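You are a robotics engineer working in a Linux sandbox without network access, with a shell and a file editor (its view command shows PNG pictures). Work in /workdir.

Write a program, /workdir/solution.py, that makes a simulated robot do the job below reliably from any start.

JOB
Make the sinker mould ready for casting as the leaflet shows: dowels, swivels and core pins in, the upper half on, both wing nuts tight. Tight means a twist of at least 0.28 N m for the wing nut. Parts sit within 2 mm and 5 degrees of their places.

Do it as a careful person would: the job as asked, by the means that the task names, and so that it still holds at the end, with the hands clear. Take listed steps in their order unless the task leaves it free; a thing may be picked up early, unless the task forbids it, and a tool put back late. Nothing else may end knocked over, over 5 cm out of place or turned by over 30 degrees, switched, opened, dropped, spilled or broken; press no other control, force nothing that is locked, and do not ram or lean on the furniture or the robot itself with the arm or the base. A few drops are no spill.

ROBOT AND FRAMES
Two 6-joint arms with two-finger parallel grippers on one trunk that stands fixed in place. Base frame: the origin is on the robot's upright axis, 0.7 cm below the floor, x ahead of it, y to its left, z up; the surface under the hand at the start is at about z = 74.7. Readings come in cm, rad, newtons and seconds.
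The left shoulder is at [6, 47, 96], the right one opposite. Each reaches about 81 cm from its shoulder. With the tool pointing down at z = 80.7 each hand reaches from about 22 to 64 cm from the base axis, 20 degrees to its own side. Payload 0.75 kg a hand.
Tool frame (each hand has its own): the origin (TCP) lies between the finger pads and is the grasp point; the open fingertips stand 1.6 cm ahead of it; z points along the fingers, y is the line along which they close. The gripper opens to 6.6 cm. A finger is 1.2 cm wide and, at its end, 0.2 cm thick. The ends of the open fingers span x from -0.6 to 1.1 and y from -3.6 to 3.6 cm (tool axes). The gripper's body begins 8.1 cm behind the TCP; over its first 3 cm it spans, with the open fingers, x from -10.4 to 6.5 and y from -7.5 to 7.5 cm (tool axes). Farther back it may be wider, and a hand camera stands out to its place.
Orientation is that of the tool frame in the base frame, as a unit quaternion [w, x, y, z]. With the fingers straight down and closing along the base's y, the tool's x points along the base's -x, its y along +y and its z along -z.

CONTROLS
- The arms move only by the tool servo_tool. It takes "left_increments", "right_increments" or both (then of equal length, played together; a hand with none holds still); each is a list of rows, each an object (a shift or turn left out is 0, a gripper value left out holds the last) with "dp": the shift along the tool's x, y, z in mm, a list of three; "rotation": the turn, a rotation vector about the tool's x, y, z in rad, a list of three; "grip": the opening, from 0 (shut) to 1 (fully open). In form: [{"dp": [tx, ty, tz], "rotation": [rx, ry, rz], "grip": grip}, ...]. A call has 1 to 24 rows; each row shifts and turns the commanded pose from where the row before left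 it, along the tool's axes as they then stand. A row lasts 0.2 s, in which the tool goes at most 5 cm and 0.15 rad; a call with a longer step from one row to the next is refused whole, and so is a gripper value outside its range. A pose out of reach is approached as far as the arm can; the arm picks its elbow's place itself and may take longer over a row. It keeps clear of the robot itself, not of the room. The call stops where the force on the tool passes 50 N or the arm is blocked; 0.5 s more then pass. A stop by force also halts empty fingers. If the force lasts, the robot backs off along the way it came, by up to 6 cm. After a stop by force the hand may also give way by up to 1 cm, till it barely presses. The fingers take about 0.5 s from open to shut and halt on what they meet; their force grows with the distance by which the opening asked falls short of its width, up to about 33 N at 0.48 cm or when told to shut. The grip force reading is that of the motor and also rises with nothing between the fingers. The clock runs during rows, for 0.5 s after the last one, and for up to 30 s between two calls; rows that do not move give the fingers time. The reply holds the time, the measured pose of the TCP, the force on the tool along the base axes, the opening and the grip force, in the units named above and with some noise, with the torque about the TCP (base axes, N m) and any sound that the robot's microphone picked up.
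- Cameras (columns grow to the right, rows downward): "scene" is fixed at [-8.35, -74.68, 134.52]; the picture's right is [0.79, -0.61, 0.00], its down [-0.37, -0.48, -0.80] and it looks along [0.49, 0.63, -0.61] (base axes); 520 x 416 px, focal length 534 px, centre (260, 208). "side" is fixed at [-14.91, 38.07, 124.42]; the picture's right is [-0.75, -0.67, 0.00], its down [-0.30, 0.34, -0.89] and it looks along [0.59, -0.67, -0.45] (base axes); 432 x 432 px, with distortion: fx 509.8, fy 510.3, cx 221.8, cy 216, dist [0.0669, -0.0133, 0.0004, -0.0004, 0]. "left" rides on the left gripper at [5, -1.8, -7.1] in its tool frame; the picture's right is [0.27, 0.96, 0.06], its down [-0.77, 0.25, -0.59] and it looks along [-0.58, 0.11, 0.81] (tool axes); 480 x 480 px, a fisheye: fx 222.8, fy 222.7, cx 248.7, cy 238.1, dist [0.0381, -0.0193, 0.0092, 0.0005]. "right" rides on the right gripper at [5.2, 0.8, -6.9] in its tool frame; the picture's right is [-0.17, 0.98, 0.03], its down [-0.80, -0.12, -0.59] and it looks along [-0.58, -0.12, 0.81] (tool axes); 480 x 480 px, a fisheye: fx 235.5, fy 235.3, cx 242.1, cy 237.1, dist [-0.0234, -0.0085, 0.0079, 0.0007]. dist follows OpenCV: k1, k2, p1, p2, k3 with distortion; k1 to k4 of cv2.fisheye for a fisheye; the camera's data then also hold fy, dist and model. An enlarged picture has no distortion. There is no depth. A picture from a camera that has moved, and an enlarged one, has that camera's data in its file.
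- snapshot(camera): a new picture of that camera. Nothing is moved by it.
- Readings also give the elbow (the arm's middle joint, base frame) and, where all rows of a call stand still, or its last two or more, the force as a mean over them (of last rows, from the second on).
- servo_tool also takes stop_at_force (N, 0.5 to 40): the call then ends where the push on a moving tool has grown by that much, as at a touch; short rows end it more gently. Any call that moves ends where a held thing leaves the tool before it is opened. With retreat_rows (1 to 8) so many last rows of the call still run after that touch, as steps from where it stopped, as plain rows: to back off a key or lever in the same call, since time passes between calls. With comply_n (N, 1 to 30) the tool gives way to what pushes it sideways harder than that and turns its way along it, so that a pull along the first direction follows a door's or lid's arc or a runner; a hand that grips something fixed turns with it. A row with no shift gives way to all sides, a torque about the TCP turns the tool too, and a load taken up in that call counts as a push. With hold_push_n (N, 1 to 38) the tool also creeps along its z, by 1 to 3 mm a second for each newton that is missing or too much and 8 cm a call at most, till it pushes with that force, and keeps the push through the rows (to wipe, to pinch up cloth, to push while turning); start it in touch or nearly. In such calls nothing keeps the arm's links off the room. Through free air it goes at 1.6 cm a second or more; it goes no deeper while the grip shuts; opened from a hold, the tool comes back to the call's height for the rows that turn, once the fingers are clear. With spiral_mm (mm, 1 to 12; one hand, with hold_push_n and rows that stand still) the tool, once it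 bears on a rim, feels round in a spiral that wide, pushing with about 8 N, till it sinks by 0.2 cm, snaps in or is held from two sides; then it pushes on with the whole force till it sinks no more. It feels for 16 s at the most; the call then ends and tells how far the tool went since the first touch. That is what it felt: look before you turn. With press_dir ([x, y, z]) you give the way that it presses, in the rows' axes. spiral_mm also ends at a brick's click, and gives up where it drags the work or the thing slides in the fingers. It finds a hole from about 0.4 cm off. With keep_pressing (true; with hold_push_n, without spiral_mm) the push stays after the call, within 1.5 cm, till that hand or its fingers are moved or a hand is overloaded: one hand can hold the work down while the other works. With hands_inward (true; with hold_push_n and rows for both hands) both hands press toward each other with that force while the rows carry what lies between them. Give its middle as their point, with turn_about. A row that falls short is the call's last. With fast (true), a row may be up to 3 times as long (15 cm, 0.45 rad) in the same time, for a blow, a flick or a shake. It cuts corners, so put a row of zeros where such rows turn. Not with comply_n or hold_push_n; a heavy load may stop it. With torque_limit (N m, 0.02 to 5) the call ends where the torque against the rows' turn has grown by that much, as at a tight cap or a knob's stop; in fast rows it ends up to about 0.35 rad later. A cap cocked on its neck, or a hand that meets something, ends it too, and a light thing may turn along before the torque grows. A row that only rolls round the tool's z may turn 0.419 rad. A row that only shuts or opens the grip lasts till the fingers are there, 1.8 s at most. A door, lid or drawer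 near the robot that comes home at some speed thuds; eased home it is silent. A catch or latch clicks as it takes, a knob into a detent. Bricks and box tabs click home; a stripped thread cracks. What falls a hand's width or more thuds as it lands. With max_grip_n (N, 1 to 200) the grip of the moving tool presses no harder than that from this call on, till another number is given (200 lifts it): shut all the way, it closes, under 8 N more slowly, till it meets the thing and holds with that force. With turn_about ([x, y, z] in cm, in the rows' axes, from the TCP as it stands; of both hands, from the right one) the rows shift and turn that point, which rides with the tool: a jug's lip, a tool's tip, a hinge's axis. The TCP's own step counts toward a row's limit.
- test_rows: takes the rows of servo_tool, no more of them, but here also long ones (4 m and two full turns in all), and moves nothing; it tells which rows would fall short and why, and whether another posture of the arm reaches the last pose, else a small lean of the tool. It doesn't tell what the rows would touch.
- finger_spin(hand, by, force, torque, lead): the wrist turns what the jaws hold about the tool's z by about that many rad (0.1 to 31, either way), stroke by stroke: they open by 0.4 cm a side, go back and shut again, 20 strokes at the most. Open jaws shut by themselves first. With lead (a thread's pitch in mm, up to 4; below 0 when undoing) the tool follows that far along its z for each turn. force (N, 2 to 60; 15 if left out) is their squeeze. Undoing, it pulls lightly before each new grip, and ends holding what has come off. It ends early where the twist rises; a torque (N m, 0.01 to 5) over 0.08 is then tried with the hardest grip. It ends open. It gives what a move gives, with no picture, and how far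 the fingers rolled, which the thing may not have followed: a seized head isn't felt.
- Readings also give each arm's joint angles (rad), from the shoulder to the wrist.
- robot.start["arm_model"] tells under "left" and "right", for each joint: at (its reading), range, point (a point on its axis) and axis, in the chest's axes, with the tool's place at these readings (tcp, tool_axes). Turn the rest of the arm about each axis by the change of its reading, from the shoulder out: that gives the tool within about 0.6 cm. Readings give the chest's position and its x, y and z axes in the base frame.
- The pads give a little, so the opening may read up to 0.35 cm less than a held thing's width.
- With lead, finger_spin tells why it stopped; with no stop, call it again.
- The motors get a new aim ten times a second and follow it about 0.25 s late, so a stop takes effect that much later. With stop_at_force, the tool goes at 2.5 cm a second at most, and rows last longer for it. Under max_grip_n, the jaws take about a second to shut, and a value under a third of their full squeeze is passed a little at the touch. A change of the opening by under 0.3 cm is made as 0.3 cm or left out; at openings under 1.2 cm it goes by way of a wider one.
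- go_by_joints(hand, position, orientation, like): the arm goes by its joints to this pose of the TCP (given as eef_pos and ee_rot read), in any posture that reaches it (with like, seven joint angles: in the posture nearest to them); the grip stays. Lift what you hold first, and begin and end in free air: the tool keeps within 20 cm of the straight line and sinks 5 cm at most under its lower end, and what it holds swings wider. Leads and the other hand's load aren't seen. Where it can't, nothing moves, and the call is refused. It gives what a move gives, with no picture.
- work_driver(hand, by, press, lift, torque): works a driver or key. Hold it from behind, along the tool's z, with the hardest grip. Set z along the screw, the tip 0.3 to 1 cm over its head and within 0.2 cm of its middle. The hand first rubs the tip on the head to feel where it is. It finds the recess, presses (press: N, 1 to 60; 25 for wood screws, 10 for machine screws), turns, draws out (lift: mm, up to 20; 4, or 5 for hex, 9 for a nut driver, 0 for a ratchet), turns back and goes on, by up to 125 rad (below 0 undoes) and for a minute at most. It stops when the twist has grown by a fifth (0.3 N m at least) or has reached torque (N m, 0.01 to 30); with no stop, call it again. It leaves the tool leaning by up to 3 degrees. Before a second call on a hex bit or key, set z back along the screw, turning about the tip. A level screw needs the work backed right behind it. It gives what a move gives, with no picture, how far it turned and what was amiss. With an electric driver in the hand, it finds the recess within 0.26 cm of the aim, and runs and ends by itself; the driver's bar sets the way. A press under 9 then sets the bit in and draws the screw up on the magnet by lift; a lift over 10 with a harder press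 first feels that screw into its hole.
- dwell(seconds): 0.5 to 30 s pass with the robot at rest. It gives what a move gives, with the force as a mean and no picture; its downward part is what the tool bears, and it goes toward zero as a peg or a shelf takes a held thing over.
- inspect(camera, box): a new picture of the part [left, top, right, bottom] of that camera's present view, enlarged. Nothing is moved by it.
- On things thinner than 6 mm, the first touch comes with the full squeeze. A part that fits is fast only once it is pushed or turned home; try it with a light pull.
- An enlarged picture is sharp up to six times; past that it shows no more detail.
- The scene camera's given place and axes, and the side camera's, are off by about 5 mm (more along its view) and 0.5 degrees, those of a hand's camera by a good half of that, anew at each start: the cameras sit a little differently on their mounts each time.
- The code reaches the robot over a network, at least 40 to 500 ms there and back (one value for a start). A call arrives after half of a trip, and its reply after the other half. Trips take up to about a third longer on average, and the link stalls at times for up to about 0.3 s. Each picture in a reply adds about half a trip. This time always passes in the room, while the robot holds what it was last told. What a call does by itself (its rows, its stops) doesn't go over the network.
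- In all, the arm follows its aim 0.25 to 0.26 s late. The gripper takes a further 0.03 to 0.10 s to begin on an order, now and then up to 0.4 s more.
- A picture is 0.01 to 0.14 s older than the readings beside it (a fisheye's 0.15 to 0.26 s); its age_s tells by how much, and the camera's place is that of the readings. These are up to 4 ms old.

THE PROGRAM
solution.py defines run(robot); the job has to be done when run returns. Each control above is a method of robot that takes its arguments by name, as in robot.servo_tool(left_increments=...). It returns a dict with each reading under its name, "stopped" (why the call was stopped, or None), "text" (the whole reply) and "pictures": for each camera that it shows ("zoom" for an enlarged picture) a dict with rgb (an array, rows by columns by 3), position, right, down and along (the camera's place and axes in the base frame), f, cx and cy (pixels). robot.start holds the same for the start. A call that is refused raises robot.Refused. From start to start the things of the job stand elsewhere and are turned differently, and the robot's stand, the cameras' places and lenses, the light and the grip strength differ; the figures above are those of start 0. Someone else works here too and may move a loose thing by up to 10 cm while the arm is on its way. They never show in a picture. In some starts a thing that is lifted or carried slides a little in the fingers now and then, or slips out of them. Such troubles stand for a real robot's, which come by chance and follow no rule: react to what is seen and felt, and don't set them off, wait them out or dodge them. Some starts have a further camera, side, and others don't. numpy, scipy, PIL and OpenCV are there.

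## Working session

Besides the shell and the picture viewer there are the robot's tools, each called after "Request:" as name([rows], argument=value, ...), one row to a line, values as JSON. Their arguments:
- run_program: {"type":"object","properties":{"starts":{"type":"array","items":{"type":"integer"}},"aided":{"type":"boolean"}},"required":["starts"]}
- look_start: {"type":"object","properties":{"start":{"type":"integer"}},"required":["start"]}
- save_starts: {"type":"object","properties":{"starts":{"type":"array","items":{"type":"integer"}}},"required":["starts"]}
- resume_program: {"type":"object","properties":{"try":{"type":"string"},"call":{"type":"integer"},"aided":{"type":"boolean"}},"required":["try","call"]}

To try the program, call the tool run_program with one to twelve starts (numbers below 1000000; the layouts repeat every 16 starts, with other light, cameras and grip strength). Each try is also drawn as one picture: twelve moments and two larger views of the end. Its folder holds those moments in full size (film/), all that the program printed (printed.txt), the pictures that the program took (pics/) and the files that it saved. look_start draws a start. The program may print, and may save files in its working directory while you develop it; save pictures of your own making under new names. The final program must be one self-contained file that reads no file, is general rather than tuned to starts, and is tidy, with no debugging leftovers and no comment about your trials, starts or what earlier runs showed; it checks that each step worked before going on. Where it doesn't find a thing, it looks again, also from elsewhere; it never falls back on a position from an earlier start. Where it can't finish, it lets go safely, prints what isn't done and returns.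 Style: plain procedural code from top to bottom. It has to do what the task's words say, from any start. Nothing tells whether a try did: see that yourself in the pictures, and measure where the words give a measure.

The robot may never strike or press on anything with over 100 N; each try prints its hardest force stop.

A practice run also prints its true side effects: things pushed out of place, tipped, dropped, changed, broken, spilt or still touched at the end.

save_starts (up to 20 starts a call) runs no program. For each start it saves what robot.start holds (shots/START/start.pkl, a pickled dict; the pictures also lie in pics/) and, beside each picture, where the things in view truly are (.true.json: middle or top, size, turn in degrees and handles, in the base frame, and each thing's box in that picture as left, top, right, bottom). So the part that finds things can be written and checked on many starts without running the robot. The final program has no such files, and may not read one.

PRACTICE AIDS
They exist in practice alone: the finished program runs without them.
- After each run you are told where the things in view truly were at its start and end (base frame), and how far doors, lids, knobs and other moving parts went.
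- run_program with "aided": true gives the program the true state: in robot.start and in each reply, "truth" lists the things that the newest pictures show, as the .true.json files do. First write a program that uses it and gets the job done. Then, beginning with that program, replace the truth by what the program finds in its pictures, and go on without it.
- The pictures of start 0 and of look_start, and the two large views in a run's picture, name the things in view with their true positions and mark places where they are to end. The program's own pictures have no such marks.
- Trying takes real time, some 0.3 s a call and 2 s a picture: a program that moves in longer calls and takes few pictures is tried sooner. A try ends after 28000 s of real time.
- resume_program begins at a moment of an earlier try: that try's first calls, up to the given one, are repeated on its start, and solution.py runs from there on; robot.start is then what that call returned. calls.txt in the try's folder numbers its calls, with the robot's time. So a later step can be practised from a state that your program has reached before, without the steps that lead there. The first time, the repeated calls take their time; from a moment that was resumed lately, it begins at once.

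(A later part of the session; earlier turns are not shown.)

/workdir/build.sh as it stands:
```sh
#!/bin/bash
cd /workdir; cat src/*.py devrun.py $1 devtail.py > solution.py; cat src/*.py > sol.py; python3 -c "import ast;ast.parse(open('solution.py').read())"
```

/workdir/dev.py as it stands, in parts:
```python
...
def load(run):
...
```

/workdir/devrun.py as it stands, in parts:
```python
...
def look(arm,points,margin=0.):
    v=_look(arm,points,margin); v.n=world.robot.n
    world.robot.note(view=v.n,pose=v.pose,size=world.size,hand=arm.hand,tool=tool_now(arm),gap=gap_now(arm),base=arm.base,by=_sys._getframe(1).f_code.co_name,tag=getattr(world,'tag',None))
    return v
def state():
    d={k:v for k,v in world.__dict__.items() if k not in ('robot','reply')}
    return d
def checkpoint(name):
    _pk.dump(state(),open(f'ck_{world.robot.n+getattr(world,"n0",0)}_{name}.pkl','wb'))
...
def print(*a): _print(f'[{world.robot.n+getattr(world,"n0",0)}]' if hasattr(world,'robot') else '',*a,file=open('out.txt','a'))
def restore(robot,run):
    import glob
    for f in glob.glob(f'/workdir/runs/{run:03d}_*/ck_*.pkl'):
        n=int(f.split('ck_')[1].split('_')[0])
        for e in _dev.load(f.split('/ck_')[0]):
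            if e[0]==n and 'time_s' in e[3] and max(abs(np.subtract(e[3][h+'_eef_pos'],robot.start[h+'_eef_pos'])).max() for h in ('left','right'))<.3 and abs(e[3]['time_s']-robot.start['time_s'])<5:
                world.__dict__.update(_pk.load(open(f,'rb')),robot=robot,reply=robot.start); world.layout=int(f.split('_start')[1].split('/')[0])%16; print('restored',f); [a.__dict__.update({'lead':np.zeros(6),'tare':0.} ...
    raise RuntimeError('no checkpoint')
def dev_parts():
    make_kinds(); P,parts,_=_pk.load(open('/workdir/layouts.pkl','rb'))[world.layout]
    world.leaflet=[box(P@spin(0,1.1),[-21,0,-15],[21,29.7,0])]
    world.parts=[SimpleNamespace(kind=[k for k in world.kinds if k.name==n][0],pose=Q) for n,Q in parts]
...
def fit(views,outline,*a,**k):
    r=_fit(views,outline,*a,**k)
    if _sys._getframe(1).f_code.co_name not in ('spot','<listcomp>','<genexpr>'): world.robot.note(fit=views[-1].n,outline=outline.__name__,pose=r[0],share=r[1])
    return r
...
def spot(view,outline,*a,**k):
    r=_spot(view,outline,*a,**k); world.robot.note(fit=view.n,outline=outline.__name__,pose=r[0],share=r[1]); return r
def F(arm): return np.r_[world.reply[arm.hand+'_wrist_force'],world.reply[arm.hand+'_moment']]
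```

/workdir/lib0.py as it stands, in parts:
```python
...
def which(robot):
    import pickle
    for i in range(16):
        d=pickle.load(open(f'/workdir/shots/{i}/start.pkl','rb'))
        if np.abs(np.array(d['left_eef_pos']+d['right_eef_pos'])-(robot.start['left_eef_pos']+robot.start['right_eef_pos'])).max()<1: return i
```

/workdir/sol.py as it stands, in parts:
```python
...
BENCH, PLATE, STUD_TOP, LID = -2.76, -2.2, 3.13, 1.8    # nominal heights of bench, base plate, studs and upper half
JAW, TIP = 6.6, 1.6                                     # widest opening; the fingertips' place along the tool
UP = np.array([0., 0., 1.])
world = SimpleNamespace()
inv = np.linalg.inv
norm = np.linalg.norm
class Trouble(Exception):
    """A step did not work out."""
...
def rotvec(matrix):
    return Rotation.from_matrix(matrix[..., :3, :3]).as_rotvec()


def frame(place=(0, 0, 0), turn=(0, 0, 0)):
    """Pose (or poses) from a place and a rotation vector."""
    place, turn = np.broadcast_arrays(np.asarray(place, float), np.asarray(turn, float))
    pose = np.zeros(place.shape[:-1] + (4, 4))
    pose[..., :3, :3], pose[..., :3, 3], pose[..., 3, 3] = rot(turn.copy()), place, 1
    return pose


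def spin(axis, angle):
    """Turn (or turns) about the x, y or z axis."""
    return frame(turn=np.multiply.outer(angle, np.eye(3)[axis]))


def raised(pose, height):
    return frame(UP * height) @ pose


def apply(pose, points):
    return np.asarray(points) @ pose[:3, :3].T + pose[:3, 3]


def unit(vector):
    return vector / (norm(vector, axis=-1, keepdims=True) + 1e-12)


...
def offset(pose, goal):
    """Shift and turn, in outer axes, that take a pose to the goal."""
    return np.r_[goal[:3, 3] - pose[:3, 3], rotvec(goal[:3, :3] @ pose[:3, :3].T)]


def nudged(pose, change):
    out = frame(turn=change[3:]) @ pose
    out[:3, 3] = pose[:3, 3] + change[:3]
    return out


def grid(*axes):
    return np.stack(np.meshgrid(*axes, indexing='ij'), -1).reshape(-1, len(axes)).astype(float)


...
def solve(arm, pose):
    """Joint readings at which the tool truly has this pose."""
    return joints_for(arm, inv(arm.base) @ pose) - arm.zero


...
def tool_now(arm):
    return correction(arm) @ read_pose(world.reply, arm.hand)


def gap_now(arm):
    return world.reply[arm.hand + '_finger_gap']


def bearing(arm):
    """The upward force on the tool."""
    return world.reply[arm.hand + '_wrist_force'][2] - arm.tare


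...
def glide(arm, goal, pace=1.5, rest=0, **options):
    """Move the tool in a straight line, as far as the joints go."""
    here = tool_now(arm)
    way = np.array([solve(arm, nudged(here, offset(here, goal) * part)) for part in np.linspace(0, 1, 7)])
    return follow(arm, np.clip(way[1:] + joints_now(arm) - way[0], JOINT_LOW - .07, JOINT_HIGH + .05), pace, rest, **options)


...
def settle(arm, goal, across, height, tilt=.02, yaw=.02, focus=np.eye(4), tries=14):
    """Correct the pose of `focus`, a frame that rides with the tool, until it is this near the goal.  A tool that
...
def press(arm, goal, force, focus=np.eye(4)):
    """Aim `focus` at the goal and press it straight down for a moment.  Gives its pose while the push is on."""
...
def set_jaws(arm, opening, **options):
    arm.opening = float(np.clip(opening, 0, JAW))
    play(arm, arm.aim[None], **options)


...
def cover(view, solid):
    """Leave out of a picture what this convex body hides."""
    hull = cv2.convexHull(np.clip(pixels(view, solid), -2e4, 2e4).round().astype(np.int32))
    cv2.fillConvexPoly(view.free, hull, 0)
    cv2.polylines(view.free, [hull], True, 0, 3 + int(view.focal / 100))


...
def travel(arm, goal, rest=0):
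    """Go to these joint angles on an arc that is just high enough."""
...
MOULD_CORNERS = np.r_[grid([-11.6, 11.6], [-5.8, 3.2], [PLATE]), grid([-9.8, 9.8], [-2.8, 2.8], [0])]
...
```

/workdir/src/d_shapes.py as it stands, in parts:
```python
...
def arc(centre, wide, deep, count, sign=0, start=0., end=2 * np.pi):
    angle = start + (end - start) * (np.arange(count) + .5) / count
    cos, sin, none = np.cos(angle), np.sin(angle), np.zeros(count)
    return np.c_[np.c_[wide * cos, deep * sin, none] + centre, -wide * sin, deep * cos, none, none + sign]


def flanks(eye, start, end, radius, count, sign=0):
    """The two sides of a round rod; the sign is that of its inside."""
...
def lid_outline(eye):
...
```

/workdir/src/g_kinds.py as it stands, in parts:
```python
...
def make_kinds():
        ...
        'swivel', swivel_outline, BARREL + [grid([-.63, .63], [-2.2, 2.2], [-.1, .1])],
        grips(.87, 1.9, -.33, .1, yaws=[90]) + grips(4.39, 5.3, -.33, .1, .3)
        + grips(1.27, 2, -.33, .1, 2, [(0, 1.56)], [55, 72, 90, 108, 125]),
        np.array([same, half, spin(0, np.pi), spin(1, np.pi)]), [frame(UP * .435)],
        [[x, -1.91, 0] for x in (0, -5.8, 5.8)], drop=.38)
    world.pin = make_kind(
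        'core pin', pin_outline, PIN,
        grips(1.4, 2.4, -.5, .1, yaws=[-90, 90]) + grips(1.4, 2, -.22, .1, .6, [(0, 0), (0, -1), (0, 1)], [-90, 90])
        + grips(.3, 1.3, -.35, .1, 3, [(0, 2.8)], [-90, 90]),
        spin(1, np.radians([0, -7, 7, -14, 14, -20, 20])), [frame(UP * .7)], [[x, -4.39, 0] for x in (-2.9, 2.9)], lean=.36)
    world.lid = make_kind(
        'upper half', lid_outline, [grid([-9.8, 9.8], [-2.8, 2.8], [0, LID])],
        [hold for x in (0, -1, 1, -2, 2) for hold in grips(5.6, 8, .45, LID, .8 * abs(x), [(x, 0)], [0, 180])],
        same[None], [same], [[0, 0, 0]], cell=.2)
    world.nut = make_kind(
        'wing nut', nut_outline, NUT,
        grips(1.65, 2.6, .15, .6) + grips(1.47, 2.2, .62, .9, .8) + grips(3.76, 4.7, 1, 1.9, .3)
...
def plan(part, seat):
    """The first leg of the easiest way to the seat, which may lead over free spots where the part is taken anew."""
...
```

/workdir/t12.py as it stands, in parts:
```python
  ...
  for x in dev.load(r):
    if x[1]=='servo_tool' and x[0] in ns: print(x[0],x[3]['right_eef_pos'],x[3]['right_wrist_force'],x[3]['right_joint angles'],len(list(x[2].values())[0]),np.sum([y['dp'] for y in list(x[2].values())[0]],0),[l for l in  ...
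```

```bash
cd /workdir && sed -i 's/grips(.3, 1.3, -.35/grips(.3, .8, -.35/' src/g_kinds.py && cat > src/h_hands.py <<'E'
# ---------------------------------------------------------------- taking a part and bringing it somewhere

def corners(kind, pose, margin=0.):
    points = np.vstack(kind.solids)
    return apply(pose, points + margin * unit(points - points.mean(0)))


def turned_in_place(pose, degrees):
    return np.array([nudged(pose, np.r_[0, 0, 0, UP * angle]) for angle in np.radians(degrees)])


def backed(tool, distance):
    """The tool pose drawn back upward, in the plane of its pads."""
    return frame(unit(UP - tool[:3, 1] * tool[2, 1]) * distance) @ tool


def still_there(arm, part, radius):
    """Look at a part where it should lie, and note its exact pose."""
    kind, view = part.kind, look(arm, corners(part.kind, part.pose, radius))
    round_ = kind is world.dowel and abs(part.pose[2, 2]) > .7
    pose, share = spot(view, kind.outline, turned_in_place(part.pose, [0] if round_ else [0, -5, 5]), radius, kind.cell,
                       [1, 1, .1, .01, .01, .01 if round_ else .2])
    print(' seen', part.kind.name, offset(part.pose, pose), round(share, 2))  #DEV
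    if share > .55:
        part.pose = pose
    return share > .55


def lift(arm, height):
    goal = backed(tool_now(arm), height)
    for _ in range(3):
        if tool_now(arm)[2, 3] < goal[2, 3] - .3 * height:
            glide(arm, goal, rest=1)


def pick(leg):
    """Take a part.  Gives its pose in the tool's frame."""
    arm, part, relation = leg.arm, leg.part, inv(leg.part.pose) @ leg.start
    arm.opening = JAW
    travel(arm, solve(arm, backed(leg.start, 5)), 1)
    if not still_there(arm, part, 1.5):
        raise Trouble(f'the {part.kind.name} is not where it was')
    glide(arm, backed(part.pose @ relation, 2.4), rest=1)
    if not still_there(arm, part, .6):
        raise Trouble(f'the {part.kind.name} is not where it was')
    tool = part.pose @ relation
    set_jaws(arm, leg.opening)
    settle(arm, backed(tool, 2.2), .15, .5, .03, .03)
    glide(arm, backed(tool, .1), 1)
    settle(arm, tool, .09, .08, tries=8)
    error = inv(tool) @ tool_now(arm)
    set_jaws(arm, 0)
    print(' gripped', gap_now(arm), round(leg.width, 2), error[:3, 3], offset(tool, tool_now(arm)))  #DEV
    focus = inv(leg.hold @ frame(error[:3, 3] * [1, 0, 1], rotvec(error) * [0, 1, 0]))
    arm.load = corners(part.kind, focus)
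    lift(arm, 4)
    return focus


def in_hand(arm, kind, focus):
    """Look how the part sits in the fingers."""
    tool = tool_now(arm)
    view = look(arm, corners(kind, tool @ focus, .5))
    pose, share = fit([view], kind.outline, tool @ focus, [.15, .05, .1, .1, .15, .1], (16, 12, 8, 5, 3, 3), tool)
    print(' held', offset(focus, inv(tool) @ pose), round(share, 2), gap_now(arm), bearing(arm))  #DEV
    return inv(tool) @ pose


def mould_here(arm, kind, focus):
    """Where the mould shows from the arm's present posture."""
    view = look(arm, MOULD_CORNERS[4:] * world.size)
    for solid in kind.solids:
        cover(view, apply(tool_now(arm) @ focus, solid))
    outline = closed_outline if kind is world.nut else mould_outline
    pose, share = fit([view], outline, np.eye(4), [.15, .15, .1, .005, .005, .005], (8, 5, 3, 2, 2))
    print(' mould', offset(np.eye(4), pose), round(share, 2))  #DEV
    return pose if share > .5 else np.eye(4)


def let_go(arm, wider):
    set_jaws(arm, gap_now(arm) + wider)
    arm.load, arm.tare = np.zeros((0, 3)), 0.
    lift(arm, 3.5)


E
python3 - <<'E'
s=open('src/d_shapes.py').read()
s=s.rstrip()+'''


def closed_outline(eye):
    studs = [edge for x in (-8.5, 8.5) for edge in (flanks(eye, [x, 0, LID], [x, 0, 3], .4, 6), arc([x, 0, STUD_TOP], .3, .3, 16))]
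    return np.vstack([lid_outline(eye)] + studs)


'''
open('src/d_shapes.py','w').write(s)
s=open('devrun.py').read()
s=s.replace("""    d={k:v for k,v in world.__dict__.items() if k not in ('robot','reply')}
""","""    d={k:v for k,v in world.__dict__.items() if k not in ('robot','reply','kinds','dowel','swivel','pin','lid','nut','parts')}
    if hasattr(world,'parts'): d['saved']=[dict(p.__dict__,kind=p.kind.name) for p in world.parts]
    d['n0']=world.robot.n+getattr(world,"n0",0); d['mark']=world.reply['time_s'],world.reply['left_eef_pos'],world.reply['right_eef_pos']
""")
i=s.index('def restore');j=s.index('def dev_parts')
s=s[:i]+'''def restore(robot,run=None):
    import glob
    best=[]
    for f in glob.glob('/workdir/runs/*/ck_*.pkl'):
        d=_pk.load(open(f,'rb'))
        if 'mark' in d: best.append((abs(np.subtract(d['mark'][1:],[robot.start['left_eef_pos'],robot.start['right_eef_pos']])).max()+.02*abs(d['mark'][0]-robot.start['time_s']),f,d))
    e,f,d=min(best,key=lambda b:b[0]); assert e<.6,(e,f)
    world.__dict__.update(d,robot=robot,reply=robot.start); world.layout=int(f.split('_start')[1].split('/')[0])%16; print('restored',f,round(e,2))
    for a in world.arms: a.__dict__.update({'lead':np.zeros(6),'tare':0.}|a.__dict__)
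    if 'saved' in d:
        make_kinds(); world.parts=[SimpleNamespace(**dict(p,kind=[k for k in world.kinds if k.name==p['kind']][0])) for p in d['saved']]
'''+s[j:]
s=s.replace("[world.layout]\n","[world.layout]; world.clutter=np.vstack([apply(Q,grid([-3,0,3],[-1.5,1.5],[0]))[:,:2] for n,Q in _])\n")
open('devrun.py','w').write(s)
import glob,pickle,dev
for f in glob.glob('runs/01[56]*/ck_*.pkl'):
    n=int(f.split('ck_')[1].split('_')[0]); d=pickle.load(open(f,'rb'))
    e=[e for e in dev.load(f.split('/ck_')[0]) if e[0]==n and 'time_s' in e[3]][0][3]
    d['n0']=n; d['mark']=e['time_s'],e['left_eef_pos'],e['right_eef_pos']; pickle.dump(d,open(f,'wb'))
E
cat > x4.py <<'E'
def prelude(p,seat,h):
    l=plan(p,seat); arm=l.arm; k=p.kind; print('PLAN',k.name,arm.hand,round(l.cost,2),l.final,l.width,np.degrees(np.arccos(-l.end[2,2])).round())
    focus=in_hand(arm,k,pick(l)); goal=raised(l.end@inv(l.hold),-k.drop)
    travel(arm,solve(arm,raised(goal,h)@inv(focus)),1)
    focus=in_hand(arm,k,focus); M=mould_here(arm,k,focus); return arm,focus,M@goal,M
def verify(arm,p,seat):
    p.pose=seat; set_jaws(arm,JAW); still_there(arm,p,.5); p.pose=seat
def do_dowel(p,seat):
    arm,focus,goal,M=prelude(p,seat,4); k=p.kind; end=frame(-UP*1.5*world.size*np.sign(goal[2,2]))
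    for attempt in range(5):
        glide(arm,raised(goal,.5)@inv(focus@end))
        settle(arm,raised(goal,.3),.08,.2,focus=focus@end,yaw=.1)
        glide(arm,raised(goal,-.25)@inv(focus@end),.4)
        if press(arm,raised(goal,-.25),10,focus@end)[2,3]<-.22: break
    z=press(arm,raised(goal,-.8),13,focus@end)[2,3]+3*world.size
    let_go(arm,1); tip=frame([-.1,0,TIP]); best=[]
    d=goal[:3,3]-apply(arm.base,arm.shoulder); az=np.arctan2(d[1],d[0])
    for t in np.radians(np.arange(6,45,4)):
        aim=frame([*goal[:2,3],z])@spin(2,az)@spin(1,np.pi-t)@spin(2,np.pi); q=solve(arm,aim@inv(tip)); tp=tip
        if abs(q[5])>2.8: aim=aim@spin(2,np.pi); tp=frame([.8,0,TIP]); q=solve(arm,aim@inv(tp))
        if q[2]>.9 and q[1]<1.1: break
    tip=tp; print('push',np.degrees(t),q,tip[0,3])
    arm.opening=0; travel(arm,solve(arm,raised(aim,1.5)@inv(tip))); settle(arm,raised(aim,.5),.08,.2,focus=tip,yaw=.1); glide(arm,raised(aim,-.2)@inv(tip),.4); print(offset(aim,tool_now(arm)@tip),F(arm))
    for f in (15,28,35,37,37):
        now=press(arm,raised(aim,-.2),f,tip); aim[2,3]=now[2,3]
        if norm(offset(now,aim)[:2])>.6: break
    lift(arm,3); p.pose=seat
def do_lay(p,seat):
    arm,focus,goal,M=prelude(p,seat,3); k=p.kind
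    if k is world.pin: goal=frame([0,-.05,0])@goal
    glide(arm,raised(goal,1)@inv(focus)); settle(arm,raised(goal,.75),.07,.15,.02,.012,focus)
    glide(arm,raised(goal,0)@inv(focus),.4); print('down',offset(goal,tool_now(arm)@focus),F(arm))
    settle(arm,raised(goal,.05+k.drop*.8),.1,.1,.03,.02,focus,4)
    let_go(arm,.7); verify(arm,p,M@seat)
def do_lid(p,seat):
    arm,focus,goal,M=prelude(p,seat,5.5); arm.tare=bearing(arm); top=STUD_TOP*world.size
    glide(arm,raised(goal,top+.7)@inv(focus)); focus=in_hand(arm,p.kind,focus); settle(arm,raised(goal,top+.3),.06,.15,.008,.005,focus)
    for z in (top-.4,top-.9,1.5,1,.5,0,-.3):
        glide(arm,raised(goal,z)@inv(focus),.4); e=offset(goal,tool_now(arm)@focus); print('down',round(z,2),e,F(arm))
        if e[2]>z+.8: break
    focus=in_hand(arm,p.kind,focus); let_go(arm,1.5); verify(arm,p,M@seat)
def run(robot):
    restore(robot); dev_parts()
    for k,do in zip(world.kinds,(do_dowel,do_lay,do_lay,do_lid)):
        for p,seat in zip(sorted([p for p in world.parts if p.kind is k],key=lambda p:p.pose[0,3]),sorted(k.seats,key=lambda s:s[0,3])): do(p,seat)
        checkpoint(k.name[:3])
E
./build.sh x4.py
```

```text
(no output)
```

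Request:
resume_program(try="015_start0", call=81)

```text
start 0: the program ran to its end; ended at 185 s after 0 calls; force stops 0; side effects: none; picture: runs/019_start0/film.png
truly, at the start (base frame, cm): upper mould half middle [39.0, 8.0, 75.5], turned 17.0 degrees; black dowel pin middle [32.4, -3.9, 76.1], turned -64.0 degrees; black dowel pin middle [45.1, -43.2, 76.1], turned -10.0 degrees; brass swivel middle [32.4, -8.0, 75.1], turned 121.0 degrees; brass swivel middle [39.0, 2.5, 75.1], turned -68.0 degrees; brass swivel middle [44.6, -25.8, 75.1], turned 66.0 degrees; red core pin middle [40.9, -30.7, 75.3], turned -97.0 degrees; red core pin middle [33.3, -47.1, 75.3], turned 170.0 degrees; wing nut middle [33.0, -12.7, 75.6], turned 6.0 degrees; wing nut middle [36.2, -41.1, 75.6], turned 156.0 degrees; dowel block middle [47.8, -33.5, 75.3], turned -137.0 degrees; red hook tin middle [36.9, -66.7, 75.5], turned -58.0 degrees; leaflet middle [68.4, -22.9, 87.9], turned -88.0 degrees
truly, at the end (base frame, cm): upper mould half middle [39.0, 8.0, 75.5], turned 17.0 degrees; black dowel pin middle [32.4, -3.9, 76.1], turned -64.0 degrees; black dowel pin middle [45.1, -43.2, 76.1], turned -10.0 degrees; brass swivel middle [32.4, -8.0, 75.1], turned 121.0 degrees; brass swivel middle [39.0, 2.5, 75.1], turned -68.0 degrees; brass swivel middle [44.6, -25.8, 75.1], turned 66.0 degrees; red core pin middle [40.9, -30.7, 75.3], turned -97.0 degrees; red core pin middle [33.3, -47.1, 75.3], turned 170.0 degrees; wing nut middle [33.0, -12.7, 75.6], turned 6.0 degrees; wing nut middle [36.2, -41.1, 75.6], turned 156.0 degrees; silver thumb nut middle [42.3, 46.3, 75.6], turned -74.0 degrees; silver thumb nut middle [48.7, 45.4, 75.6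], turned -74.0 degrees; dowel block middle [47.8, -33.5, 75.3], turned -137.0 degrees; red hook tin middle [36.9, -66.7, 75.5], turned -58.0 degrees; washer rest middle [51.9, 60.5, 75.3], turned -93.0 degrees; blue jig pack middle [48.3, -68.7, 75.5], turned -37.0 degrees
CRASH last):
  File "solution.py", line 1085, in run
    try: _run(_dev.Rec(robot))
         ~~~~^^^^^^^^^^^^^^^^^
  File "solution.py", line 1077, in run
    restore(robot); dev_parts()
    ~~~~~~~^^^^^^^
  File "solution.py", line 1010, in restore
    d=_pk.load(open(f,'rb'))
EOFError: Ran out of input
```

```bash
cd /workdir && grep -v settle runs/019_start0/out.txt
```

```text
 Traceback (most recent call last):
  File "solution.py", line 1085, in run
    try: _run(_dev.Rec(robot))
         ~~~~^^^^^^^^^^^^^^^^^
  File "solution.py", line 1077, in run
    restore(robot); dev_parts()
    ~~~~~~~^^^^^^^
  File "solution.py", line 1010, in restore
    d=_pk.load(open(f,'rb'))
EOFError: Ran out of input

 real 0 cpu 0
```

```bash
cd /workdir && ls && ls runs | tail -5 && wc -l src/* && cat build.sh devrun.py devtail.py x4.py
```

```text
G.pkl
__pycache__
bak
build.sh
dev.py
devrun.py
devtail.py
dv.py
fits.pkl
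fits2.pkl
layouts.pkl
lib0.py
mont.py
pics
plot.py
rough.pkl
runs
shots
show.py
sol.py
solution.py
src
start0
t1.py
t10.py
t11.py
t12.py
t13.py
t14.py
t2.py
t3.py
t4.py
t5.py
t6.py
t7.py
t8.py
t9.py
tmp
tplan.py
vis0.py
x1.py
x2.py
x3.py
x4.py
016_start8
016_start9
017_start0
018_start0
019_start0
   80 src/a_head.py
  187 src/b_arm.py
  161 src/c_see.py
  139 src/d_shapes.py
   63 src/e_room.py
  117 src/f_calib.py
  143 src/g_kinds.py
   85 src/h_hands.py
  975 total
#!/bin/bash
cd /workdir; cat src/*.py devrun.py $1 devtail.py > solution.py; cat src/*.py > sol.py; python3 -c "import ast;ast.parse(open('solution.py').read())"

# ---- development wrapper
import sys as _sys; _sys.path.insert(0,'/workdir')
import dev as _dev, pickle as _pk, time as _time
np.set_printoptions(precision=3,suppress=True,linewidth=200)
cv2.setNumThreads(1)
_look=look
def look(arm,points,margin=0.):
    v=_look(arm,points,margin); v.n=world.robot.n
    world.robot.note(view=v.n,pose=v.pose,size=world.size,hand=arm.hand,tool=tool_now(arm),gap=gap_now(arm),base=arm.base,by=_sys._getframe(1).f_code.co_name,tag=getattr(world,'tag',None))
    return v
def state():
    d={k:v for k,v in world.__dict__.items() if k not in ('robot','reply','kinds','dowel','swivel','pin','lid','nut','parts')}
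    if hasattr(world,'parts'): d['saved']=[dict(p.__dict__,kind=p.kind.name) for p in world.parts]
    d['n0']=world.robot.n+getattr(world,"n0",0); d['mark']=world.reply['time_s'],world.reply['left_eef_pos'],world.reply['right_eef_pos']
    return d
def checkpoint(name):
    _pk.dump(state(),open(f'ck_{world.robot.n+getattr(world,"n0",0)}_{name}.pkl','wb'))
def true_frame():
    A,B=[inv(a.base) for a in world.arms]
    return frame((A[:3,3]+B[:3,3])/2,UP*np.mean([yaw_of(inv(a.base)) for a in world.arms]))
def truth0():
    import lib0,json,glob
    i=world.layout if hasattr(world,"layout") else lib0.which(world.robot); seen={}
    for f in glob.glob(f'/workdir/shots/{i}/pics/*.true.json'):
        for t in json.load(open(f))['things']: seen[t['name'],tuple(t['centre'])]=t
    W=true_frame(); W[2,3]=min(t['foot_top_z'][0] for t in seen.values())+2.8*world.size
    return [(t['name'],inv(W)@frame(t['centre'],UP*np.radians(t['yaw']))) for t in seen.values()]
_print=print
def print(*a): _print(f'[{world.robot.n+getattr(world,"n0",0)}]' if hasattr(world,'robot') else '',*a,file=open('out.txt','a'))
def restore(robot,run=None):
    import glob
    best=[]
    for f in glob.glob('/workdir/runs/*/ck_*.pkl'):
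        d=_pk.load(open(f,'rb'))
        if 'mark' in d: best.append((abs(np.subtract(d['mark'][1:],[robot.start['left_eef_pos'],robot.start['right_eef_pos']])).max()+.02*abs(d['mark'][0]-robot.start['time_s']),f,d))
    e,f,d=min(best,key=lambda b:b[0]); assert e<.6,(e,f)
    world.__dict__.update(d,robot=robot,reply=robot.start); world.layout=int(f.split('_start')[1].split('/')[0])%16; print('restored',f,round(e,2))
    for a in world.arms: a.__dict__.update({'lead':np.zeros(6),'tare':0.}|a.__dict__)
    if 'saved' in d:
        make_kinds(); world.parts=[SimpleNamespace(**dict(p,kind=[k for k in world.kinds if k.name==p['kind']][0])) for p in d['saved']]
def dev_parts():
    make_kinds(); P,parts,_=_pk.load(open('/workdir/layouts.pkl','rb'))[world.layout]; world.clutter=np.vstack([apply(Q,grid([-3,0,3],[-1.5,1.5],[0]))[:,:2] for n,Q in _])
    world.leaflet=[box(P@spin(0,1.1),[-21,0,-15],[21,29.7,0])]
    world.parts=[SimpleNamespace(kind=[k for k in world.kinds if k.name==n][0],pose=Q) for n,Q in parts]
def dev_plan(p,seat):
    r=[];k=p.kind
    for a in world.arms:
        c1,T1=stations(a,p,[p.pose],k.grips,.9); c2,T2=stations(a,p,release_poses(k,seat),k.grips,.5); c=c1+c2+k.costs; g=c.argmin(); r.append((c[g],a,T1[g],k.grips[g],T2[g]))
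    return min(r,key=lambda x:x[0])[1:]
_fit=fit
def fit(views,outline,*a,**k):
    r=_fit(views,outline,*a,**k)
    if _sys._getframe(1).f_code.co_name not in ('spot','<listcomp>','<genexpr>'): world.robot.note(fit=views[-1].n,outline=outline.__name__,pose=r[0],share=r[1])
    return r
_spot=spot
def spot(view,outline,*a,**k):
    r=_spot(view,outline,*a,**k); world.robot.note(fit=view.n,outline=outline.__name__,pose=r[0],share=r[1]); return r
def F(arm): return np.r_[world.reply[arm.hand+'_wrist_force'],world.reply[arm.hand+'_moment']]

_run=run
def run(robot):
    import traceback; t=_time.time()
    try: _run(_dev.Rec(robot))
    except Exception: print(traceback.format_exc()); _print('CRASH',traceback.format_exc()[-300:])
    print('real',round(_time.time()-t),'cpu',round(_time.process_time()))
def prelude(p,seat,h):
    l=plan(p,seat); arm=l.arm; k=p.kind; print('PLAN',k.name,arm.hand,round(l.cost,2),l.final,l.width,np.degrees(np.arccos(-l.end[2,2])).round())
    focus=in_hand(arm,k,pick(l)); goal=raised(l.end@inv(l.hold),-k.drop)
    travel(arm,solve(arm,raised(goal,h)@inv(focus)),1)
    focus=in_hand(arm,k,focus); M=mould_here(arm,k,focus); return arm,focus,M@goal,M
def verify(arm,p,seat):
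    p.pose=seat; set_jaws(arm,JAW); still_there(arm,p,.5); p.pose=seat
def do_dowel(p,seat):
    arm,focus,goal,M=prelude(p,seat,4); k=p.kind; end=frame(-UP*1.5*world.size*np.sign(goal[2,2]))
    for attempt in range(5):
        glide(arm,raised(goal,.5)@inv(focus@end))
        settle(arm,raised(goal,.3),.08,.2,focus=focus@end,yaw=.1)
        glide(arm,raised(goal,-.25)@inv(focus@end),.4)
        if press(arm,raised(goal,-.25),10,focus@end)[2,3]<-.22: break
    z=press(arm,raised(goal,-.8),13,focus@end)[2,3]+3*world.size
    let_go(arm,1); tip=frame([-.1,0,TIP]); best=[]
    d=goal[:3,3]-apply(arm.base,arm.shoulder); az=np.arctan2(d[1],d[0])
    for t in np.radians(np.arange(6,45,4)):
        aim=frame([*goal[:2,3],z])@spin(2,az)@spin(1,np.pi-t)@spin(2,np.pi); q=solve(arm,aim@inv(tip)); tp=tip
        if abs(q[5])>2.8: aim=aim@spin(2,np.pi); tp=frame([.8,0,TIP]); q=solve(arm,aim@inv(tp))
        if q[2]>.9 and q[1]<1.1: break
    tip=tp; print('push',np.degrees(t),q,tip[0,3])
    arm.opening=0; travel(arm,solve(arm,raised(aim,1.5)@inv(tip))); settle(arm,raised(aim,.5),.08,.2,focus=tip,yaw=.1); glide(arm,raised(aim,-.2)@inv(tip),.4); print(offset(aim,tool_now(arm)@tip),F(arm))
    for f in (15,28,35,37,37):
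        now=press(arm,raised(aim,-.2),f,tip); aim[2,3]=now[2,3]
        if norm(offset(now,aim)[:2])>.6: break
    lift(arm,3); p.pose=seat
def do_lay(p,seat):
    arm,focus,goal,M=prelude(p,seat,3); k=p.kind
    if k is world.pin: goal=frame([0,-.05,0])@goal
    glide(arm,raised(goal,1)@inv(focus)); settle(arm,raised(goal,.75),.07,.15,.02,.012,focus)
    glide(arm,raised(goal,0)@inv(focus),.4); print('down',offset(goal,tool_now(arm)@focus),F(arm))
    settle(arm,raised(goal,.05+k.drop*.8),.1,.1,.03,.02,focus,4)
    let_go(arm,.7); verify(arm,p,M@seat)
def do_lid(p,seat):
    arm,focus,goal,M=prelude(p,seat,5.5); arm.tare=bearing(arm); top=STUD_TOP*world.size
    glide(arm,raised(goal,top+.7)@inv(focus)); focus=in_hand(arm,p.kind,focus); settle(arm,raised(goal,top+.3),.06,.15,.008,.005,focus)
    for z in (top-.4,top-.9,1.5,1,.5,0,-.3):
        glide(arm,raised(goal,z)@inv(focus),.4); e=offset(goal,tool_now(arm)@focus); print('down',round(z,2),e,F(arm))
        if e[2]>z+.8: break
    focus=in_hand(arm,p.kind,focus); let_go(arm,1.5); verify(arm,p,M@seat)
def run(robot):
    restore(robot); dev_parts()
    for k,do in zip(world.kinds,(do_dowel,do_lay,do_lay,do_lid)):
        for p,seat in zip(sorted([p for p in world.parts if p.kind is k],key=lambda p:p.pose[0,3]),sorted(k.seats,key=lambda s:s[0,3])): do(p,seat)
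        checkpoint(k.name[:3])
```

```bash
cd /workdir && cat src/a_head.py src/b_arm.py
```

```text
"""Make the sinker mould ready for casting.

Lengths are in cm and poses are 4 x 4 matrices.  The working frame is that of the lower mould half, which is screwed
to the bench: origin in the middle of its top face, x along it, y to its back, z up.  Both arms calibrate themselves
by looking at it.  Shapes are given at their nominal size; world.size is the measured factor on all of them.
"""
from types import SimpleNamespace

import cv2
import numpy as np
from scipy.optimize import least_squares
from scipy.spatial.transform import Rotation

BENCH, PLATE, STUD_TOP, LID = -2.76, -2.2, 3.13, 1.8    # nominal heights of bench, base plate, studs and upper half
JAW, TIP = 6.6, 1.6                                     # widest opening; the fingertips' place along the tool
UP = np.array([0., 0., 1.])

world = SimpleNamespace()
inv = np.linalg.inv
norm = np.linalg.norm


class Trouble(Exception):
    """A step did not work out."""


# ---------------------------------------------------------------- poses

def rot(vector):
    return Rotation.from_rotvec(vector).as_matrix()


def rotvec(matrix):
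    return Rotation.from_matrix(matrix[..., :3, :3]).as_rotvec()


def frame(place=(0, 0, 0), turn=(0, 0, 0)):
    """Pose (or poses) from a place and a rotation vector."""
    place, turn = np.broadcast_arrays(np.asarray(place, float), np.asarray(turn, float))
    pose = np.zeros(place.shape[:-1] + (4, 4))
    pose[..., :3, :3], pose[..., :3, 3], pose[..., 3, 3] = rot(turn.copy()), place, 1
    return pose


def spin(axis, angle):
    """Turn (or turns) about the x, y or z axis."""
    return frame(turn=np.multiply.outer(angle, np.eye(3)[axis]))


def raised(pose, height):
    return frame(UP * height) @ pose


def apply(pose, points):
    return np.asarray(points) @ pose[:3, :3].T + pose[:3, 3]


def unit(vector):
    return vector / (norm(vector, axis=-1, keepdims=True) + 1e-12)


def yaw_of(pose):
    return np.arctan2(pose[1, 0], pose[0, 0])


def offset(pose, goal):
    """Shift and turn, in outer axes, that take a pose to the goal."""
    return np.r_[goal[:3, 3] - pose[:3, 3], rotvec(goal[:3, :3] @ pose[:3, :3].T)]


def nudged(pose, change):
    out = frame(turn=change[3:]) @ pose
    out[:3, 3] = pose[:3, 3] + change[:3]
    return out


def grid(*axes):
    return np.stack(np.meshgrid(*axes, indexing='ij'), -1).reshape(-1, len(axes)).astype(float)


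# ---------------------------------------------------------------- arms

SLACK = np.array([1.7, 13, 7.5, 3, 3.2, 2]) / 1000     # half the band in which friction holds each joint, rad
STIFFNESS = np.array([250, 280, 250, 130, 130, 30])     # N m per rad
JOINT_LOW = np.array([-2.9, -1.7, .52, -1.5, .35, -2.92])
JOINT_HIGH = np.array([2.9, 1.2, 2.6, 1.5, 2.12, 2.92])


def read_pose(reply, hand):
    pose = frame(reply[hand + '_eef_pos'])
    pose[:3, :3] = Rotation.from_quat(np.roll(reply[hand + '_ee_rot'], -1)).as_matrix()
    return pose


def camera_pose(picture):
    pose = frame(picture['position'])
    pose[:3, :3] = rot(rotvec(np.array([picture['right'], picture['down'], picture['along']]).T))
    return pose


def make_arm(start, hand):
    model, lens = start['arm_model'][hand], start['pictures'][hand]
    shoulder, elbow, wrist = np.array(model['point'])[[1, 3, 5]]
    outward = np.cross(model['axis'][1], UP)
    arm = SimpleNamespace(
        hand=hand, sign=np.sign(model['axis'][0][2]), shoulder=shoulder + start['chest position'],
        links=(norm(elbow - shoulder), norm(wrist - elbow), norm(model['tcp'] - wrist)),
        crank=np.arctan2((elbow - shoulder) @ outward, (elbow - shoulder)[2]) - model['at'][1],
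        lens=lens, mount=inv(read_pose(start, hand)) @ camera_pose(lens),
        zero=np.zeros(6), base=np.eye(4), mount_error=np.eye(4), sightings=[], heading=np.zeros(6), opening=JAW,
        lead=np.zeros(6), tare=0., load=np.zeros((0, 3)))
    arm.aim = joints_for(arm, read_pose(start, hand))
    return arm


def forward(arm, joints):
    """Tool pose (or poses) in the robot's base frame."""
    q = np.moveaxis(joints, -1, 0)
    upper, fore, tool = (frame(UP * length) for length in arm.links)
    return (frame(arm.shoulder) @ spin(2, arm.sign * q[0]) @ spin(1, q[1] + arm.crank) @ upper
            @ spin(1, q[2] - arm.crank) @ fore @ spin(2, arm.sign * q[3]) @ spin(1, q[4])
            @ spin(2, arm.sign * q[5]) @ tool)


def joints_for(arm, pose):
    """Joint angles for a tool pose (or poses) in the base frame; the arm is straight where it is too short."""
    upper, fore, tool = arm.links
    wrist = pose[..., :3, 3] - tool * pose[..., :3, 2] - arm.shoulder
    swing = np.arctan2(wrist[..., 1], wrist[..., 0])
    bend = np.arccos(np.clip(((wrist ** 2).sum(-1) - upper ** 2 - fore ** 2) / (2 * upper * fore), -1, 1))
    lean = (np.arctan2(norm(wrist[..., :2], axis=-1), wrist[..., 2])
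            - np.arctan2(fore * np.sin(bend), upper + fore * np.cos(bend)))
    rest = spin(1, -lean - bend) @ spin(2, -swing) @ pose
    return np.stack([arm.sign * swing, lean - arm.crank, bend + arm.crank,
                     arm.sign * np.arctan2(rest[..., 1, 2], rest[..., 0, 2]), np.arccos(np.clip(rest[..., 2, 2], -1, 1)),
                     arm.sign * np.arctan2(rest[..., 2, 1], -rest[..., 2, 0])], -1)


def tool_at(arm, joints):
    """True tool pose at these joint readings."""
    return arm.base @ forward(arm, joints + arm.zero)


def solve(arm, pose):
    """Joint readings at which the tool truly has this pose."""
    return joints_for(arm, inv(arm.base) @ pose) - arm.zero


def leeway(joints):
    """How far the joints are from their limits; below zero is out of reach."""
    return np.minimum(joints - JOINT_LOW, JOINT_HIGH - joints).min(-1)


def joints_now(arm):
    return np.delete(world.reply[arm.hand + '_joint angles'], 2)


def correction(arm):
    """Takes poses as the robot reads them to true ones."""
    return tool_at(arm, joints_now(arm)) @ inv(forward(arm, joints_now(arm)))


def tool_now(arm):
    return correction(arm) @ read_pose(world.reply, arm.hand)


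def gap_now(arm):
    return world.reply[arm.hand + '_finger_gap']


def bearing(arm):
    """The upward force on the tool."""
    return world.reply[arm.hand + '_wrist_force'][2] - arm.tare


def jacobian(arm, focus):
    joints = joints_now(arm)
    here = tool_at(arm, joints) @ focus
    return np.array([offset(here, there) for there in tool_at(arm, joints + 1e-4 * np.eye(6)) @ focus]).T / 1e-4


def play(arm, aims, **options):
    """Command one set of joint angles a row.  Gives the reason if the robot stopped on the way."""
    for first in range(0, len(aims), 24):
        path = np.vstack([arm.aim, aims[first:first + 24]])
        poses = forward(arm, path)
        rows = [{'dp': (step[:3, 3] * 10).tolist(), 'rotation': rotvec(step).tolist(), 'grip': arm.opening / JAW}
                for step in inv(poses[:-1]) @ poses[1:]]
        world.reply = world.robot.servo_tool(**{arm.hand + '_increments': rows}, **options)
        arm.aim = path[-1]
        if world.reply['stopped'] or 'out of reach' in world.reply['text']:
            print('STOP', world.reply['stopped'], [l for l in world.reply['text'].split('\n') if 'reach' in l])  #DEV
            arm.aim, arm.heading = joints_now(arm) + arm.lead, np.zeros(6)
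            return world.reply['stopped'] or 'out of reach'
    return None


def follow(arm, way, pace=3.5, rest=0, **options):
    """Move the joints through the readings in `way`, with a soft start and end.  A joint is commanded ahead by its
    friction while it is to move, and to the middle of its friction band while it is to stand.  What it trails by
    beyond that is noted whenever the tool is in free air."""
    way = np.vstack([joints_now(arm), way])
    fine = np.vstack([way[0]] + [np.linspace(a, b, 9)[1:] for a, b in zip(way, way[1:])])
    poses = forward(arm, fine + arm.lead)
    steps = inv(poses[:-1]) @ poses[1:]
    rows = np.r_[0, np.cumsum(np.maximum(norm(steps[:, :3, 3], axis=1) / pace, norm(rotvec(steps), axis=1) / .1))]
    speed = np.r_[.4, np.ones(int(rows[-1] + .2)), .4] if rows[-1] > .4 else np.ones(1)
    marks = np.cumsum(speed) / speed.sum() * rows[-1]
    joints = np.array([np.interp(marks, rows, column) for column in fine.T]).T
    headings = np.clip(np.diff(joints, axis=0, prepend=way[:1]) / 1e-3, -1, 1)
    aims, arm.heading = joints + arm.lead + headings * SLACK, headings[-1]
    stopped = play(arm, np.r_[aims, aims[[-1] * rest]], **options)
    if abs(bearing(arm)) < 3.5 or tool_now(arm)[2, 3] > 8:
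        arm.lead = arm.aim - joints_now(arm) - arm.heading * SLACK
    return stopped


def glide(arm, goal, pace=1.5, rest=0, **options):
    """Move the tool in a straight line, as far as the joints go."""
    here = tool_now(arm)
    way = np.array([solve(arm, nudged(here, offset(here, goal) * part)) for part in np.linspace(0, 1, 7)])
    return follow(arm, np.clip(way[1:] + joints_now(arm) - way[0], JOINT_LOW - .07, JOINT_HIGH + .05), pace, rest, **options)


def nudge(arm, error, allowed, focus):
    """Work off a small error of the pose with the wrist, and with no more of the sticky big joints than needed."""
    slope, wanted, weights = jacobian(arm, focus) / allowed[:, None], error / allowed, np.array([8, 8, 1, 1, 1, 1])
    for free in sorted(grid(*[[0, 1]] * 3, *[[1]] * 3), key=sum):
        change = np.linalg.lstsq(slope * free * weights[:, None], wanted * weights, rcond=1e-9)[0]
        if abs(wanted - slope @ change).max() < .9:
            break
    follow(arm, np.maximum(joints_now(arm) + .7 * change, JOINT_LOW - .1))


def settle(arm, goal, across, height, tilt=.02, yaw=.02, focus=np.eye(4), tries=14):
    """Correct the pose of `focus`, a frame that rides with the tool, until it is this near the goal.  A tool that
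    bears on something goes no lower."""
    allowed = np.array([across, across, height, tilt, tilt, yaw])
    for attempt in range(tries):
        error = offset(tool_now(arm) @ focus, goal)
        if bearing(arm) > 7:
            error[2] = max(error[2], .08 * (bearing(arm) - 7))
        print('   settle', error[:3], np.degrees(error[3:]).round(1), bearing(arm))  #DEV
        if max(norm(error[:2]) / across, *abs(error / allowed)) < 1 + .05 * attempt:
            return True
        nudge(arm, error, allowed, focus)
    return False


def press(arm, goal, force, focus=np.eye(4)):
    """Aim `focus` at the goal and press it straight down for a moment.  Gives its pose while the push is on."""
    joints = joints_now(arm) + solve(arm, goal @ inv(focus)) - solve(arm, tool_now(arm)) + arm.lead
    give = -jacobian(arm, focus)[2] / 100 * force / STIFFNESS
    stopped = play(arm, np.linspace(arm.aim, joints + give + np.clip(give, -SLACK, SLACK), 3 + int(force / 4))[1:])
    pressed = tool_now(arm) @ focus
    print('   press', force, offset(goal, pressed)[:3], pressed[2, 3].round(3), world.reply[arm.hand + '_wrist_force'])  #DEV
    if not stopped:
        arm.heading = np.zeros(6)
        play(arm, np.linspace(arm.aim, joints_now(arm) + arm.lead, 4)[1:])
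    return pressed


def set_jaws(arm, opening, **options):
    arm.opening = float(np.clip(opening, 0, JAW))
    play(arm, arm.aim[None], **options)
```

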